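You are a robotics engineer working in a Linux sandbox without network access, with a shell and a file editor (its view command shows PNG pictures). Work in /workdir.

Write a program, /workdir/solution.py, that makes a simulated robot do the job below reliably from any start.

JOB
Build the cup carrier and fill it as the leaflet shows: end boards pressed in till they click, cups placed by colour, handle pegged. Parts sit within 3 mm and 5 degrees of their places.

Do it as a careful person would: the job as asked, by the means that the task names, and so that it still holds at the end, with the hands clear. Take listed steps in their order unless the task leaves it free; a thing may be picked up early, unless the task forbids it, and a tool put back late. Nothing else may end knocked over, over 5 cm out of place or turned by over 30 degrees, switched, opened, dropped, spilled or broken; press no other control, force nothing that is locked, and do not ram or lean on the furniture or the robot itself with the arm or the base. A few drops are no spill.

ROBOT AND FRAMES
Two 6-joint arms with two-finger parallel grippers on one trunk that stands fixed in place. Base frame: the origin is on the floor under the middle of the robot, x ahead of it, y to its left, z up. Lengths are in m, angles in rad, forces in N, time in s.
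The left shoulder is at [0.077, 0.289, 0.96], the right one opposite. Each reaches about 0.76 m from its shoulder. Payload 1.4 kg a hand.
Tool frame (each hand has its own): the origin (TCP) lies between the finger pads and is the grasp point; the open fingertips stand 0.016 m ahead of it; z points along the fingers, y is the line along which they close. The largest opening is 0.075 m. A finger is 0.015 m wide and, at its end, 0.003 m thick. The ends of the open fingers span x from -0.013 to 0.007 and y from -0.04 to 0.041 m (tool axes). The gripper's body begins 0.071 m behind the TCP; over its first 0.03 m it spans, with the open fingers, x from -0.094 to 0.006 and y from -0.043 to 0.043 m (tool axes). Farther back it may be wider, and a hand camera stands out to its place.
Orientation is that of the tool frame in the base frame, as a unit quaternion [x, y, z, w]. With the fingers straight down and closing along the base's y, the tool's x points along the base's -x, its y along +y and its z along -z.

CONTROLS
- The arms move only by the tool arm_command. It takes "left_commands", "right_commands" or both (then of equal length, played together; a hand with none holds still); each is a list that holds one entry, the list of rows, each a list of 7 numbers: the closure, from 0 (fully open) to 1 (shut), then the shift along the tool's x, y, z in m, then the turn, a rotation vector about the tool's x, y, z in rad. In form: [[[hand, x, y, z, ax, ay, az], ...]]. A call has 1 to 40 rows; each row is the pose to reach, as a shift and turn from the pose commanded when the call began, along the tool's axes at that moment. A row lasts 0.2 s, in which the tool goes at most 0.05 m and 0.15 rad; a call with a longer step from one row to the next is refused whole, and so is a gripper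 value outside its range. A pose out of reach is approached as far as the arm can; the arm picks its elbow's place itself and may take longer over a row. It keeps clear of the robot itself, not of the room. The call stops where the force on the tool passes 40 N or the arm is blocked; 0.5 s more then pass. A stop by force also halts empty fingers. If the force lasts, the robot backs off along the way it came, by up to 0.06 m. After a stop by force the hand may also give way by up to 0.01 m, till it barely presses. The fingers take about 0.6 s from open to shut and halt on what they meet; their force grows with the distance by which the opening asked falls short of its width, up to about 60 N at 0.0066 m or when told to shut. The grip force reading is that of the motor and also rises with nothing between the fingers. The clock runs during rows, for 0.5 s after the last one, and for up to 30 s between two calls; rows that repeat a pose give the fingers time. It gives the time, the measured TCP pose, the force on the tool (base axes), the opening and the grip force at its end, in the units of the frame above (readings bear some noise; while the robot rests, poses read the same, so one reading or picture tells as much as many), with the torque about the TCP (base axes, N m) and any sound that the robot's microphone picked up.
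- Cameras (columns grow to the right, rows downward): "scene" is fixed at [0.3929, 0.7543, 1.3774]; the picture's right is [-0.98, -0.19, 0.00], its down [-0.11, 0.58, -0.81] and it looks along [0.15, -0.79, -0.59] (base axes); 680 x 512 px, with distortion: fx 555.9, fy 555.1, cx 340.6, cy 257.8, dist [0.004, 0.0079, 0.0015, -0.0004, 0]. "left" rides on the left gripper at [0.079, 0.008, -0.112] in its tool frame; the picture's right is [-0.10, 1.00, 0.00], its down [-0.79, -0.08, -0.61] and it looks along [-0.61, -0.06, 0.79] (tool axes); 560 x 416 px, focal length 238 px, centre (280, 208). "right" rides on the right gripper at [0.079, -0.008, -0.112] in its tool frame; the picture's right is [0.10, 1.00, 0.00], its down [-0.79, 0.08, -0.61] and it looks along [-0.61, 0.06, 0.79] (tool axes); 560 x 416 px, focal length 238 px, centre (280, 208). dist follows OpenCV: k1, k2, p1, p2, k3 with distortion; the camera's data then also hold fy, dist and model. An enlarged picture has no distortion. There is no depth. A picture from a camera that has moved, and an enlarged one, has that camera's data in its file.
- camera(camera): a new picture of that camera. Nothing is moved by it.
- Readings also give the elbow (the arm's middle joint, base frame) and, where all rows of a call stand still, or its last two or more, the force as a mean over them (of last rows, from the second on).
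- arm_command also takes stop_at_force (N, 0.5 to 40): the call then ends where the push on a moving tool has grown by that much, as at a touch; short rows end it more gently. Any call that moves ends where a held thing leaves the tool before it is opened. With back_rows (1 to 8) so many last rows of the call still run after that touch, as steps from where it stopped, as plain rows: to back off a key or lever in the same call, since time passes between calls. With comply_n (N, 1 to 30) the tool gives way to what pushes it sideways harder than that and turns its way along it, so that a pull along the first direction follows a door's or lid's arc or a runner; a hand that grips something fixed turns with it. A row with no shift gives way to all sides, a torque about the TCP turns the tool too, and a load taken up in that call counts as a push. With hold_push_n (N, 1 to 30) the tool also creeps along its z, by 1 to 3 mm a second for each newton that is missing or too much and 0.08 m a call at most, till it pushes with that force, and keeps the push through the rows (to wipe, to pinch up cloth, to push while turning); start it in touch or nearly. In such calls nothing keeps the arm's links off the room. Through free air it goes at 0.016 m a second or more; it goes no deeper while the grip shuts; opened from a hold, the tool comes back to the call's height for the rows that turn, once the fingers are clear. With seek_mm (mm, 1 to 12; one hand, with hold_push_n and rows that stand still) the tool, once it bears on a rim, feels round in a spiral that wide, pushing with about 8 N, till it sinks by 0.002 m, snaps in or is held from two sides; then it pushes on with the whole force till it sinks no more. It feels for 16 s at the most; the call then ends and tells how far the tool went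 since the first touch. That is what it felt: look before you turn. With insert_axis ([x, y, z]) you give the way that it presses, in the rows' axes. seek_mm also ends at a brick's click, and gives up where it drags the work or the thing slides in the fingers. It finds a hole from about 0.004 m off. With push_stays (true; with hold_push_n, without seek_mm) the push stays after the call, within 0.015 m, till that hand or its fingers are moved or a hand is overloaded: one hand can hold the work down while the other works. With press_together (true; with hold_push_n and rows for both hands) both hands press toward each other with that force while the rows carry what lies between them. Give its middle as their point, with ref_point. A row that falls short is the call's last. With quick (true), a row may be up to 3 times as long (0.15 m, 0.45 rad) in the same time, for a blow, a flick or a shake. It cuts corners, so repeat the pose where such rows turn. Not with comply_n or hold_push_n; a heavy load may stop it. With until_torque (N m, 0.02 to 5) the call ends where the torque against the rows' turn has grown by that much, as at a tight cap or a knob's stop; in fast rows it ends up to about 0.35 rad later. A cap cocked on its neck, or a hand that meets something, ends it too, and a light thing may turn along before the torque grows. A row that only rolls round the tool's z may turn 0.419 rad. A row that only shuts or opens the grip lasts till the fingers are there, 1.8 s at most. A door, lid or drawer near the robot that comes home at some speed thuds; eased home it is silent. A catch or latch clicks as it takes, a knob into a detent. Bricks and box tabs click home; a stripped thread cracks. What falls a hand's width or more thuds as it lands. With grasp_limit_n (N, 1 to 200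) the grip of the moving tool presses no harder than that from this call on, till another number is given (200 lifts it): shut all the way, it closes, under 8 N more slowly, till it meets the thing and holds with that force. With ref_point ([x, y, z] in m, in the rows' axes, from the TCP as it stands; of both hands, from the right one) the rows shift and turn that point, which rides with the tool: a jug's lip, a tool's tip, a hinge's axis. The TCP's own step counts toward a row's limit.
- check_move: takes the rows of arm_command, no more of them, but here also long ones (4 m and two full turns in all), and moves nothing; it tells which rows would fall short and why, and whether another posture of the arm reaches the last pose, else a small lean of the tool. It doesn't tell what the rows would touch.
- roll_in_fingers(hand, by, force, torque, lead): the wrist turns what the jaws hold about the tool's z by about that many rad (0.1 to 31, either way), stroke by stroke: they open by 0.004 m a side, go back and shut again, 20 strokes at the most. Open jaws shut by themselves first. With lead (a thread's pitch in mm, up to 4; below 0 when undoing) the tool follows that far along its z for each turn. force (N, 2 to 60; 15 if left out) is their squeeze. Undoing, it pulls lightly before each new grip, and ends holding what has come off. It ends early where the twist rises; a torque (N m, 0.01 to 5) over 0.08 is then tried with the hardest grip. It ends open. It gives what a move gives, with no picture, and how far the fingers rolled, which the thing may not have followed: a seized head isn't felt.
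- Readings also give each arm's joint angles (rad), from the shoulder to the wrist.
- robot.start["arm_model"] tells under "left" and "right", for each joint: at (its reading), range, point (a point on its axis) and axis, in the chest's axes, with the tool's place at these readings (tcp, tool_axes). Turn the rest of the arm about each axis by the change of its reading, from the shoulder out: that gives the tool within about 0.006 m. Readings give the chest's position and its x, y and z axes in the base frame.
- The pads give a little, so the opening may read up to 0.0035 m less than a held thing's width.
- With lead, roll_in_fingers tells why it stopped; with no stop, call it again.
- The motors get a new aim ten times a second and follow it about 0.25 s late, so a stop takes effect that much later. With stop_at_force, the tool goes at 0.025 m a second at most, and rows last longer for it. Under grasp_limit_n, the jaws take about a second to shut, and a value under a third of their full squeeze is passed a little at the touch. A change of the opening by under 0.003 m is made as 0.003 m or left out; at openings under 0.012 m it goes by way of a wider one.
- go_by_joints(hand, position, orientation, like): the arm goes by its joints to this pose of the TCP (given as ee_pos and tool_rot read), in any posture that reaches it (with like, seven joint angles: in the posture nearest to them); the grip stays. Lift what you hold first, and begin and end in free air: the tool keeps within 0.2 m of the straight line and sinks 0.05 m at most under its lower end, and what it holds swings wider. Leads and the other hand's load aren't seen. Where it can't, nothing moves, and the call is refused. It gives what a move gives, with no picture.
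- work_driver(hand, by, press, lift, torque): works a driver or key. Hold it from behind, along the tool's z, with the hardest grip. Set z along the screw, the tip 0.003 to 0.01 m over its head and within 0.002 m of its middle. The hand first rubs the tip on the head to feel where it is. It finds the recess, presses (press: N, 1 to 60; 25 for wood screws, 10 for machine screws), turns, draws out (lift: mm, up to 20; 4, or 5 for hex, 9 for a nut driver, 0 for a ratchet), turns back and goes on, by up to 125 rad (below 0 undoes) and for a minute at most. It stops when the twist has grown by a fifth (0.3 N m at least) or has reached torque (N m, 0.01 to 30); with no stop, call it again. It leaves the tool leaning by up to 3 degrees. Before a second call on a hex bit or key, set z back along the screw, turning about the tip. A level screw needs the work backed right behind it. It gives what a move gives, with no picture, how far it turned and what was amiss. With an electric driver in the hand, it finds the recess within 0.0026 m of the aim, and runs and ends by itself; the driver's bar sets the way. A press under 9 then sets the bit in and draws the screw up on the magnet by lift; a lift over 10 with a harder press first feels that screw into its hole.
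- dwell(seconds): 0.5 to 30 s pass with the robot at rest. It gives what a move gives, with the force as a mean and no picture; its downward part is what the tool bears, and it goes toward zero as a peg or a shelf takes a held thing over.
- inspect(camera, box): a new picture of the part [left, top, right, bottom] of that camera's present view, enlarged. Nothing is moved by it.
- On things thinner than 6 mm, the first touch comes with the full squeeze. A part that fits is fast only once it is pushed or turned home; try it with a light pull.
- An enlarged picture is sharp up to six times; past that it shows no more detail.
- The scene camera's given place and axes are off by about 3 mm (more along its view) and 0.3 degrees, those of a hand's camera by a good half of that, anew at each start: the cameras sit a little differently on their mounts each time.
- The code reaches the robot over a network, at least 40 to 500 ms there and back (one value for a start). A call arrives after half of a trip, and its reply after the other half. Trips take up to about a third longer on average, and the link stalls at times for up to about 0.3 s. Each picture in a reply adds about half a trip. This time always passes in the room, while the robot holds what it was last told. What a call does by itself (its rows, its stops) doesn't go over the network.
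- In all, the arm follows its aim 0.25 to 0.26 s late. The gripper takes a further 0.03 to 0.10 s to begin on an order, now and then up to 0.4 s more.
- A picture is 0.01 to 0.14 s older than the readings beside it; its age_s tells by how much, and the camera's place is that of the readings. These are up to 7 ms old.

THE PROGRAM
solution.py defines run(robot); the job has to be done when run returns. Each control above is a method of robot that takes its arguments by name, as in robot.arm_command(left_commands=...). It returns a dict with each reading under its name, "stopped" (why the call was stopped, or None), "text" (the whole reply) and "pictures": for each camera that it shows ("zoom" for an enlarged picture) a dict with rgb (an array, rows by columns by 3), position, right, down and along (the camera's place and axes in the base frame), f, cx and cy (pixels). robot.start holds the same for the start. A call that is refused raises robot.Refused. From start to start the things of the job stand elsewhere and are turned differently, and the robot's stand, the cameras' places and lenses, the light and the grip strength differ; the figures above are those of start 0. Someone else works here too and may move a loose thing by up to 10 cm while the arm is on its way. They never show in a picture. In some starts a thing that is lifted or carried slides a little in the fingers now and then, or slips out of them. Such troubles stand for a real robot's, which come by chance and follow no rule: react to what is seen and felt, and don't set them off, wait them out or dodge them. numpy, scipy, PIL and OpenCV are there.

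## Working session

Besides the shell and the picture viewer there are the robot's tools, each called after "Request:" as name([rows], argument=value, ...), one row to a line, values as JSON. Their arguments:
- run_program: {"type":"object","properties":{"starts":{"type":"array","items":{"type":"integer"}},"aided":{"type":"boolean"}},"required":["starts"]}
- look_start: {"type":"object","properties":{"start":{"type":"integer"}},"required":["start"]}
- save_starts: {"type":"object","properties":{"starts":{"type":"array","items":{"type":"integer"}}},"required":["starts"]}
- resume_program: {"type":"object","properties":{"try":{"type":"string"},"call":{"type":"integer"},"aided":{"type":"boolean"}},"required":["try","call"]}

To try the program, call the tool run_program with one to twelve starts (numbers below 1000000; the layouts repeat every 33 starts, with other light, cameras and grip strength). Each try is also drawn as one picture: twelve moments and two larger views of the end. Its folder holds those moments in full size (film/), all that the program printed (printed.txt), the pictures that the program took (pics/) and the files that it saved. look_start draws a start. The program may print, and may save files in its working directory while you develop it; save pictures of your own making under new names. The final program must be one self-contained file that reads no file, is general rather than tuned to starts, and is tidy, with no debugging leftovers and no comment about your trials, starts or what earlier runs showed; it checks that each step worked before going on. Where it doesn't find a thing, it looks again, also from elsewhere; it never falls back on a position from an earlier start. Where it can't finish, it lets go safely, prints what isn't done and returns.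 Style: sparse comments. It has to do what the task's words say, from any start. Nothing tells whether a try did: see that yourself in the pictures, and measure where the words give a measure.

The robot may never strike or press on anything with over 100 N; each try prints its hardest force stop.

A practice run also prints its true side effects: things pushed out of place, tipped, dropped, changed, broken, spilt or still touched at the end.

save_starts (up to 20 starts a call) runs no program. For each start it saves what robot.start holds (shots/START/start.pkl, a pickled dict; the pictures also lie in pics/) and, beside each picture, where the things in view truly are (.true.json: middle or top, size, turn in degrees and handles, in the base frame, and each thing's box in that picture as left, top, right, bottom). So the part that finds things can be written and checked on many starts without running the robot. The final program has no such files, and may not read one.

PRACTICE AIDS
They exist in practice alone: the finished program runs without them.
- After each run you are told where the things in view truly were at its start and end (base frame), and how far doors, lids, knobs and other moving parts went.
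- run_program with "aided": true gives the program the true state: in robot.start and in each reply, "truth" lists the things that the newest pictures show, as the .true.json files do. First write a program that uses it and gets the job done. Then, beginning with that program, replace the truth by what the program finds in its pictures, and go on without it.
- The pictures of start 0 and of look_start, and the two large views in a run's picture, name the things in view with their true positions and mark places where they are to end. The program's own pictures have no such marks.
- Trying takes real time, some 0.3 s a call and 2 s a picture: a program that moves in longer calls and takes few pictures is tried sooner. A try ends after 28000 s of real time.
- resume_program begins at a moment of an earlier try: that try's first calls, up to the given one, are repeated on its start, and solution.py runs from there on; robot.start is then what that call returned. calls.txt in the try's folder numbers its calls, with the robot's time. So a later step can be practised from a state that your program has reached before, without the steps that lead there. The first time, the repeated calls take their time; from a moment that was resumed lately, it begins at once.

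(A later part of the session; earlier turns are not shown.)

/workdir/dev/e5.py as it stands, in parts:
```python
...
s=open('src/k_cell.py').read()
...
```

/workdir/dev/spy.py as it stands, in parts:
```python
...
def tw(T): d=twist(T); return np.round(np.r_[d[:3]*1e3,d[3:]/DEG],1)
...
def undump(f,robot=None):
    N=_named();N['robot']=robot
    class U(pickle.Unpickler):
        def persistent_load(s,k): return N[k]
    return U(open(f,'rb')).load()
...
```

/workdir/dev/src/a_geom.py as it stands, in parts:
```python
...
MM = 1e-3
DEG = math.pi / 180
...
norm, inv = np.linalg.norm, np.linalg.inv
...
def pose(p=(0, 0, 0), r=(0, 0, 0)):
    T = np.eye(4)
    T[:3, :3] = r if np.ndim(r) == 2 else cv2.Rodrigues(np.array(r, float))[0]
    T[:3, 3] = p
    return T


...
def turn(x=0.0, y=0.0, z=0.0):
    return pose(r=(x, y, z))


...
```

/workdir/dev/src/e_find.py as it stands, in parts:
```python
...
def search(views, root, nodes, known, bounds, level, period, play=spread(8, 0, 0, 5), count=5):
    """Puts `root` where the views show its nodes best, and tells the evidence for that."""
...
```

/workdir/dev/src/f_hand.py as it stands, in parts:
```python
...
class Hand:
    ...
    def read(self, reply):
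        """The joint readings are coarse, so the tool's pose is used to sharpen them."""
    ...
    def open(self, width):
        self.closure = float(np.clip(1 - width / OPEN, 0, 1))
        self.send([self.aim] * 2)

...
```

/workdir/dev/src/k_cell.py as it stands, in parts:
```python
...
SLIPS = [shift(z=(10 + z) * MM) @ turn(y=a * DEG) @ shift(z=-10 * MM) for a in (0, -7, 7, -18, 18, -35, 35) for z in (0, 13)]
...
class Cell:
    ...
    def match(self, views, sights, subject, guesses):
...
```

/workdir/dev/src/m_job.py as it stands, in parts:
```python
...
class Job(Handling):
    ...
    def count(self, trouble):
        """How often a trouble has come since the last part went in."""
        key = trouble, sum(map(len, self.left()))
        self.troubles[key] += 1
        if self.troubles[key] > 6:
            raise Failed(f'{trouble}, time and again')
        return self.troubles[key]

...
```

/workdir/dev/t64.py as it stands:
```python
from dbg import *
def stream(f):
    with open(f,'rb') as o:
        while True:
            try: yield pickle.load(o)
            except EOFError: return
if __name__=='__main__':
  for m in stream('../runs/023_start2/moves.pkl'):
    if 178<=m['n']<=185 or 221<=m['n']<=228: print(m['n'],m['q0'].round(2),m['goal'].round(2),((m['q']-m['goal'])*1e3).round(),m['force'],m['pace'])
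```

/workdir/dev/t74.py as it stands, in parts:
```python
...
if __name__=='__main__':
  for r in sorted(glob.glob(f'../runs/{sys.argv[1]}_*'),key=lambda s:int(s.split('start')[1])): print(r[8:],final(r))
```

View /workdir/dev/v/a.png

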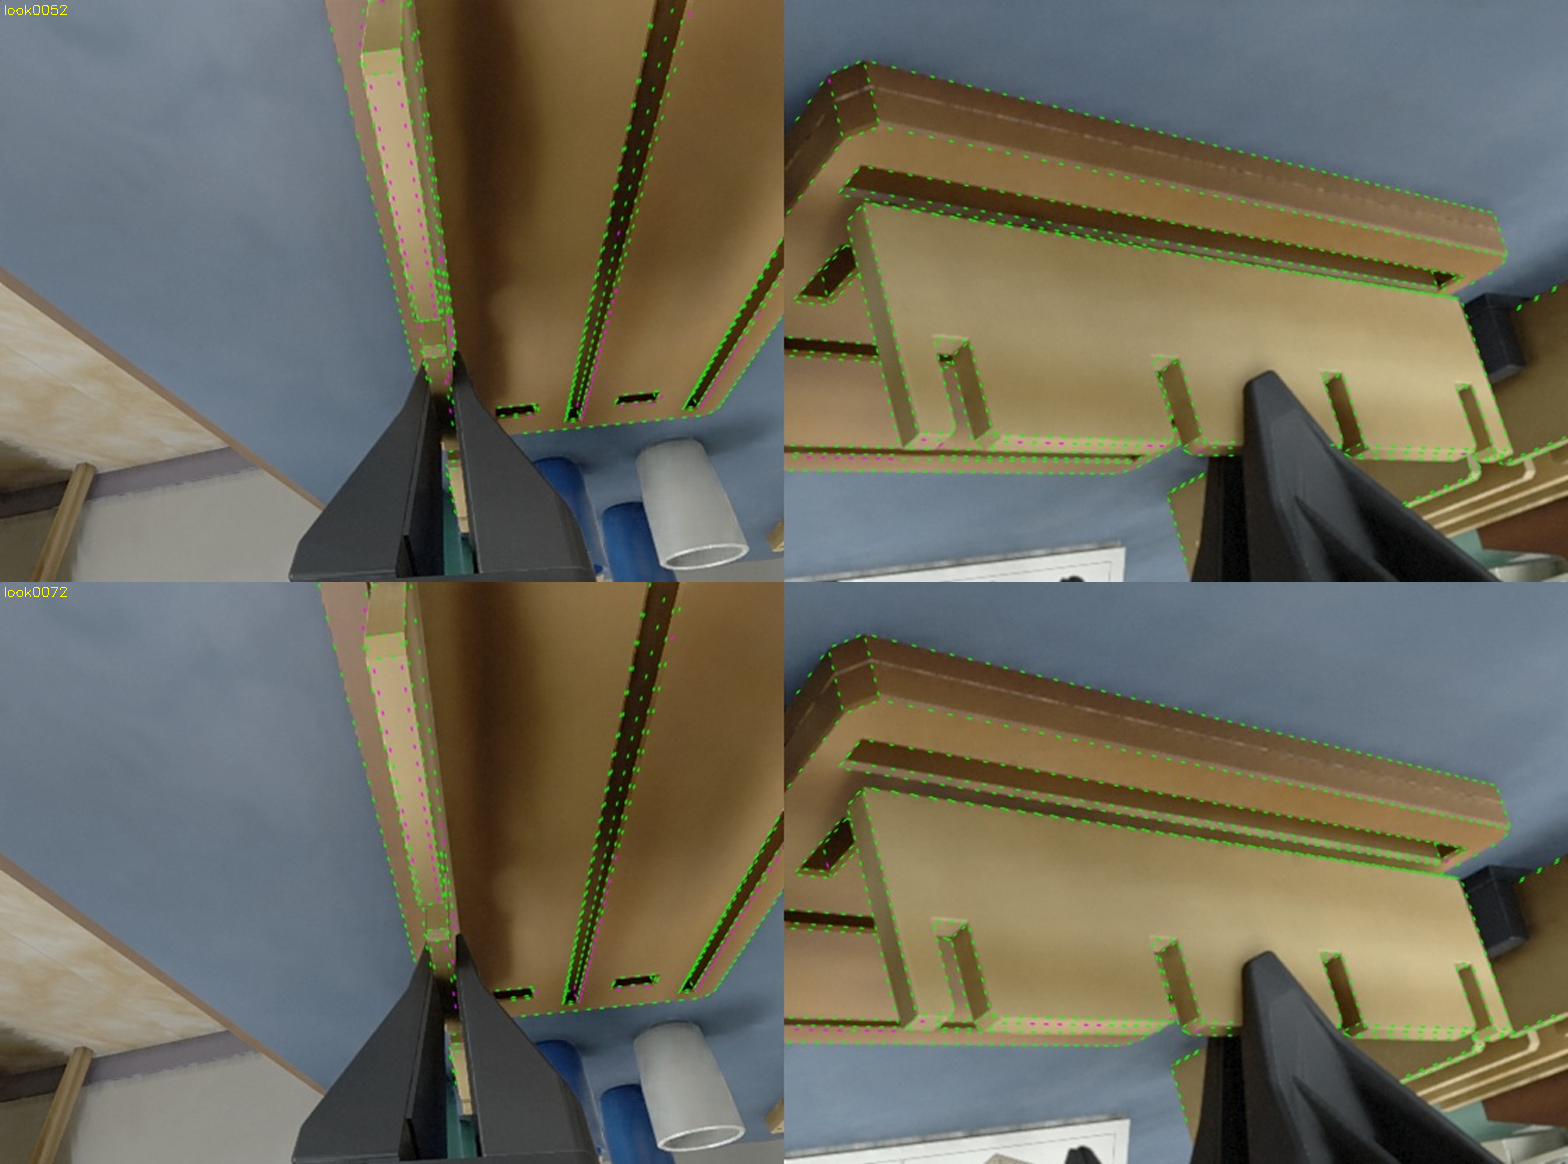

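```bash
cd /workdir/dev; cat > t81.py <<'E'
import glob,re,numpy as np,sys
from collections import defaultdict
M={'long slat':[8],'cross slat':[42,21],'end board':[42,21,8],'handle bar':[219,33],'peg':[24],'cup':[42]}
pairs=defaultdict(list);goes=defaultdict(list)
for r in sorted(glob.glob(f'../runs/{sys.argv[1]}_*/log.txt')):
    name=None;prev=None;n=0
    for l in open(r):
        if m:=re.search(r'PLAN (.*?) (left|right)',l):
            if name and n: goes[name].append(n)
            name='cup' if 'cup' in m[1] else m[1];prev=None;n=0
        if m:=re.search(r'\s(in|shaken) \[(.*?)\]',l):
            v=np.array(m[2].split(),float)
            if m[1]=='in': n+=1;vin=v;continue
            ax=0 if name=='handle bar' else 2;d=abs(v[ax]);lat=np.delete(v[:3],ax)
            stuck=[k for k in M[name] if abs(d-k)<3]
            if prev is not None and abs(prev[0]-abs(vin[ax]))<5: pairs[name].append((prev[1],np.delete(vin[:3],ax),lat,bool(stuck)))
            prev=(d,lat) if stuck else None
for k,P in pairs.items():
    a=np.concatenate([p[0] for p in P]);b=np.concatenate([p[1] for p in P]);S=[p for p in P if p[3]]
    print(k,len(P),'sd',a.std().round(2),b.std().round(2),'slope in',(a@b/(a@a)).round(2),'stuck again',len(S),end=' ')
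    if S: a=np.concatenate([p[0] for p in S]);c=np.concatenate([p[2] for p in S]);print('slope shaken',(a@c/(a@a)).round(2))
    else: print()
for k,v in goes.items(): print(k,np.bincount(v))
E
python t81.py 027
```

```text
long slat 35 sd 1.43 1.61 slope in 0.81 stuck again 22 slope shaken 0.86
end board 11 sd 1.59 1.28 slope in -0.4 stuck again 2 slope shaken 0.06
handle bar 3 sd 0.58 0.6 slope in 0.39 stuck again 1 slope shaken 0.7
peg 1 sd 2.7 0.85 slope in 0.31 stuck again 0 
long slat [ 0 23  7  2  0  0  2  0  2  0  1]
cross slat [ 0  0 24]
end board [ 0  0  0 20  2]
cup [ 0 65]
handle bar [0 0 5 3 1 1]
peg [ 0 10]
```

```bash
cd /workdir/dev; cat > t82.py <<'E'
from t64 import *
import dbg,os
dbg.spy=lambda *a:None
def guesses(hand):
    down=-hand.tool.T[2,:3]*[1,0,1]
    return SLIPS+[pose(down*d*MM)@turn(y=a*DEG) for d in (13,24,35,46) for a in (0,-8,8)]
for r in sorted(glob.glob(f'../runs/{sys.argv[1]}_*')):
  log=open(r+'/log.txt').read().splitlines();want=False
  for l in log:
    if ' shut ' in l: want=True
    m=re.match(r'(\d+) \d+s look ',l)
    if m and want:
        want=False;f=f'{r}/look{int(m[1]):04d}.pkl'
        if not os.path.exists(f): continue
        out=[]
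        for k in (2,1):
            job,views,sights,subject,g=undump(f)
            hand=sights[0][0]
            if hand.load is not subject or len(views)<2 or subject.share<1 or l.count('xx'): break
            old=dbg.SLIPS;dbg.SLIPS=guesses(hand)
            try: job.match(views[:k],sights[:k],subject,g);out.append((tw(subject.parent.T),round(subject.share,2)))
            except Upset as e: out.append((np.full(6,99),str(e)))
            dbg.SLIPS=old
        if len(out)==2:
            a,b=out[0][0],out[1][0];bad=max(norm((a-b)[:3]),norm((a-b)[3:]))>4;slid=max(norm(a[:3]),norm(a[3:]))>7
            print('BAD' if bad else 'ok ','SLID' if slid else '',r[8:],m[1],subject.name,*out[0],*out[1],flush=True)
E
OMP_NUM_THREADS=1 timeout 570 python t82.py '027_start[0-3]*/../027' > /dev/null 2>&1; sed -i "s#glob.glob(f'../runs/{sys.argv\[1\]}_\*')#sum([glob.glob('../runs/'+a) for a in sys.argv[1:]],[])#" t82.py; (OMP_NUM_THREADS=1 timeout 560 python t82.py 027_start0 027_start1 027_start2 027_start3 027_start4 027_start8 > o1.txt 2>&1 &) ; OMP_NUM_THREADS=1 timeout 560 python t82.py 027_start9 027_start10 027_start12 027_start15 027_start16 027_start21 > o2.txt 2>&1; sleep 5; cat o1.txt o2.txt | grep -c ok; cat o1.txt o2.txt | grep -E "BAD|SLID|Error" | sed 's/  */ /g'
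```

```text
Still running in the background as job /tmp/bash_jobs.1000/fb235044be7d (pid 9982).
```

```bash
cd /workdir/dev; cat ed.py; grep -n -A14 "^class Failed" src/a_geom.py; sed -n 1,30p src/a_geom.py; sed -n 136,140p src/b_shapes.py; cat o1.txt o2.txt | grep -c ok; cat o1.txt o2.txt | grep -E "BAD|SLID|Error" | sed 's/  */ /g'
```

```text
import sys
def rep(f,a,b,n=1):
    p='/workdir/dev/src/'+f;s=open(p).read()
    assert s.count(a)>=1,(f,a)
    assert n==0 or s.count(a)==n,(f,a,s.count(a))
    open(p,'w').write(s.replace(a,b))
def cut(f,a,z,b):
    "replace from the start of a up to (not including) z; z=None: to the end"
    p='/workdir/dev/src/'+f;s=open(p).read()
    assert s.count(a)==1,(f,a,s.count(a))
    i=s.index(a);j=len(s) if z is None else s.index(z,i+1)
    open(p,'w').write(s[:i]+b+s[j:])
21:class Failed(Exception):
22-    pass
23-
24-
25-class Upset(Failed):
26-    """A trouble that another go may mend; `lost` has to be looked for once it has come `patience` times."""
27-
28-    def __init__(self, text, lost=None, patience=1):
29-        super().__init__(text)
30-        self.lost, self.patience = lost, patience
31-
32-
33-class Stopped(Upset):
34-    pass
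35-
import itertools
import math
import re
from collections import Counter

import cv2
import numpy as np
from scipy import ndimage
from scipy.optimize import least_squares
from scipy.spatial import cKDTree
from scipy.spatial.transform import Rotation

MM = 1e-3
DEG = math.pi / 180
TABLE = 0.73
EX, EY, EZ = np.eye(3)
DOWN = np.diag([-1.0, 1.0, -1.0, 1.0])
norm, inv = np.linalg.norm, np.linalg.inv


class Failed(Exception):
    pass


class Upset(Failed):
    """A trouble that another go may mend; `lost` has to be looked for once it has come `patience` times."""

    def __init__(self, text, lost=None, patience=1):
        super().__init__(text)
        self.lost, self.patience = lost, patience
BAR = Shape(solid([oblong(122, 7, z, cut=2.5) for z in (-8, 8)],
                  [[circle(r, z, x, 16) for r, z in ((3.3, -8), (3.3, 7.5), (3.8, 8))] for x in (-PEG_X, PEG_X)]), 'wood')
PEG = Shape(solid([circle(r, z, n=24) for r, z in
                   ((1.8, -24), (3, -21.5), (3, 0), (6.8, 0), (6.8, 22.5), (4.9, 25))]), 'red')
CUPS = {hue: Shape(solid([circle(r, z) for r, z in CUP_WALL]), hue) for hue in ('blue', 'white', 'green')}
82
BAD 027_start0 48 long slat [-0.7 -0.5 0.7 -0.2 -0.4 0.2] 0.76 [ 3. 0.9 7.3 1.8 37. 0.2] 0.74
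BAD 027_start0 97 long slat [ 1.7 -0.8 2.3 1. -0.5 -0.2] 0.73 [ 15.5 0.9 -19.3 0.5 7.3 0.8] 0.75
BAD 027_start0 135 long slat [ 1.8 -0.5 2.6 2.3 0.1 -0.7] 0.72 [30.9 1. 44.4 0.4 6.1 0.2] 0.75
BAD 027_start0 880 white cup [-2.4 -0.5 0.5 0. -0.3 -0. ] 0.56 [-1. -0.1 -5.9 -0.1 -7.8 0.1] 0.55
BAD 027_start1 164 long slat [-1. -0.5 4.4 1. 0.1 -0. ] 0.77 [ 1.8 0.1 -0.1 0.7 2.5 0.5] 0.69
BAD 027_start1 587 blue cup [ 1.6 0.1 -0.6 -0.1 0.7 0.1] 0.65 [-5.4 -1.1 14.5 -0. 8.1 0.1] 0.64
BAD 027_start1 835 peg [-1.8 -0. 1.6 -0.2 2.2 0.3] 0.74 [ 5. 0.2 8.5 -0. 13.4 -0. ] 0.74
BAD SLID 027_start1 897 peg [ 8.7 0.3 3.5 -0.1 -14. 0. ] 0.5 [ 0.6 0. 14.4 -0. 6. 0. ] 0.67
BAD 027_start1 952 peg [ 1.2 0.1 2.5 -0.1 4.4 0.2] 0.67 [ 6.9 0.1 4.7 -0.1 3.3 0.1] 0.75
BAD 027_start1 1026 peg [-2.1 -0.3 1.4 0.1 2.9 -0.1] 0.77 [-6.9 -0.2 16.9 -0. 44.6 0. ] 0.8
BAD 027_start1 1043 peg [-2.4 -0.1 0.8 0. 2.8 -0. ] 0.76 [10.5 -0.5 9.4 0.1 15.1 -0.1] 0.78
BAD 027_start2 44 long slat [-0.4 0. 0.3 -0.2 -0.1 -0. ] 0.77 [-5.7 3. 52. 0.1 -3.6 -0. ] 0.77
BAD 027_start2 102 long slat [ 1.1 -0. 3.2 0.1 -0.3 -0. ] 0.73 [-1. 4.4 48.1 0. -8.4 0.9] 0.71
BAD SLID 027_start2 132 long slat [-0. 3.6 7.9 1.4 -2.7 1.7] 0.7 [-0.3 5.3 2.5 0.1 -1.2 0.4] 0.7
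BAD 027_start10 45 long slat [ 1.2 -0.5 1.3 -0. 0.3 -0.1] 0.76 [ 8.5 0.8 50.8 -0.2 0.4 0.1] 0.75
BAD 027_start10 137 long slat [ 0.8 -0.4 3.7 0.5 0.2 -0.1] 0.75 [ 7.3 3.2 33.1 0.7 11.3 0.5] 0.73
BAD 027_start12 200 cross slat [-3.8 -0.5 5. -0.2 1.2 0.1] 0.87 [ 0.4 -0.3 2.3 -0.3 -1.2 -0.2] 0.87
BAD 027_start15 100 long slat [-0.2 -0.2 0.1 0.4 -0.3 0.1] 0.73 [ 1.8 3.7 51.6 0.4 7.4 0.3] 0.73
BAD 027_start15 126 long slat [ 0.2 -0.3 1.8 0.3 -0.2 0.1] 0.74 [ 5.2 0.6 -5.7 1.1 4.9 0.5] 0.68
ok SLID 027_start15 254 end board [ 4.1 -0.3 17.1 -0.1 -1.6 0.2] 0.84 [ 4.1 -0.3 17.2 -0.1 -1.5 0.2] 0.84
```

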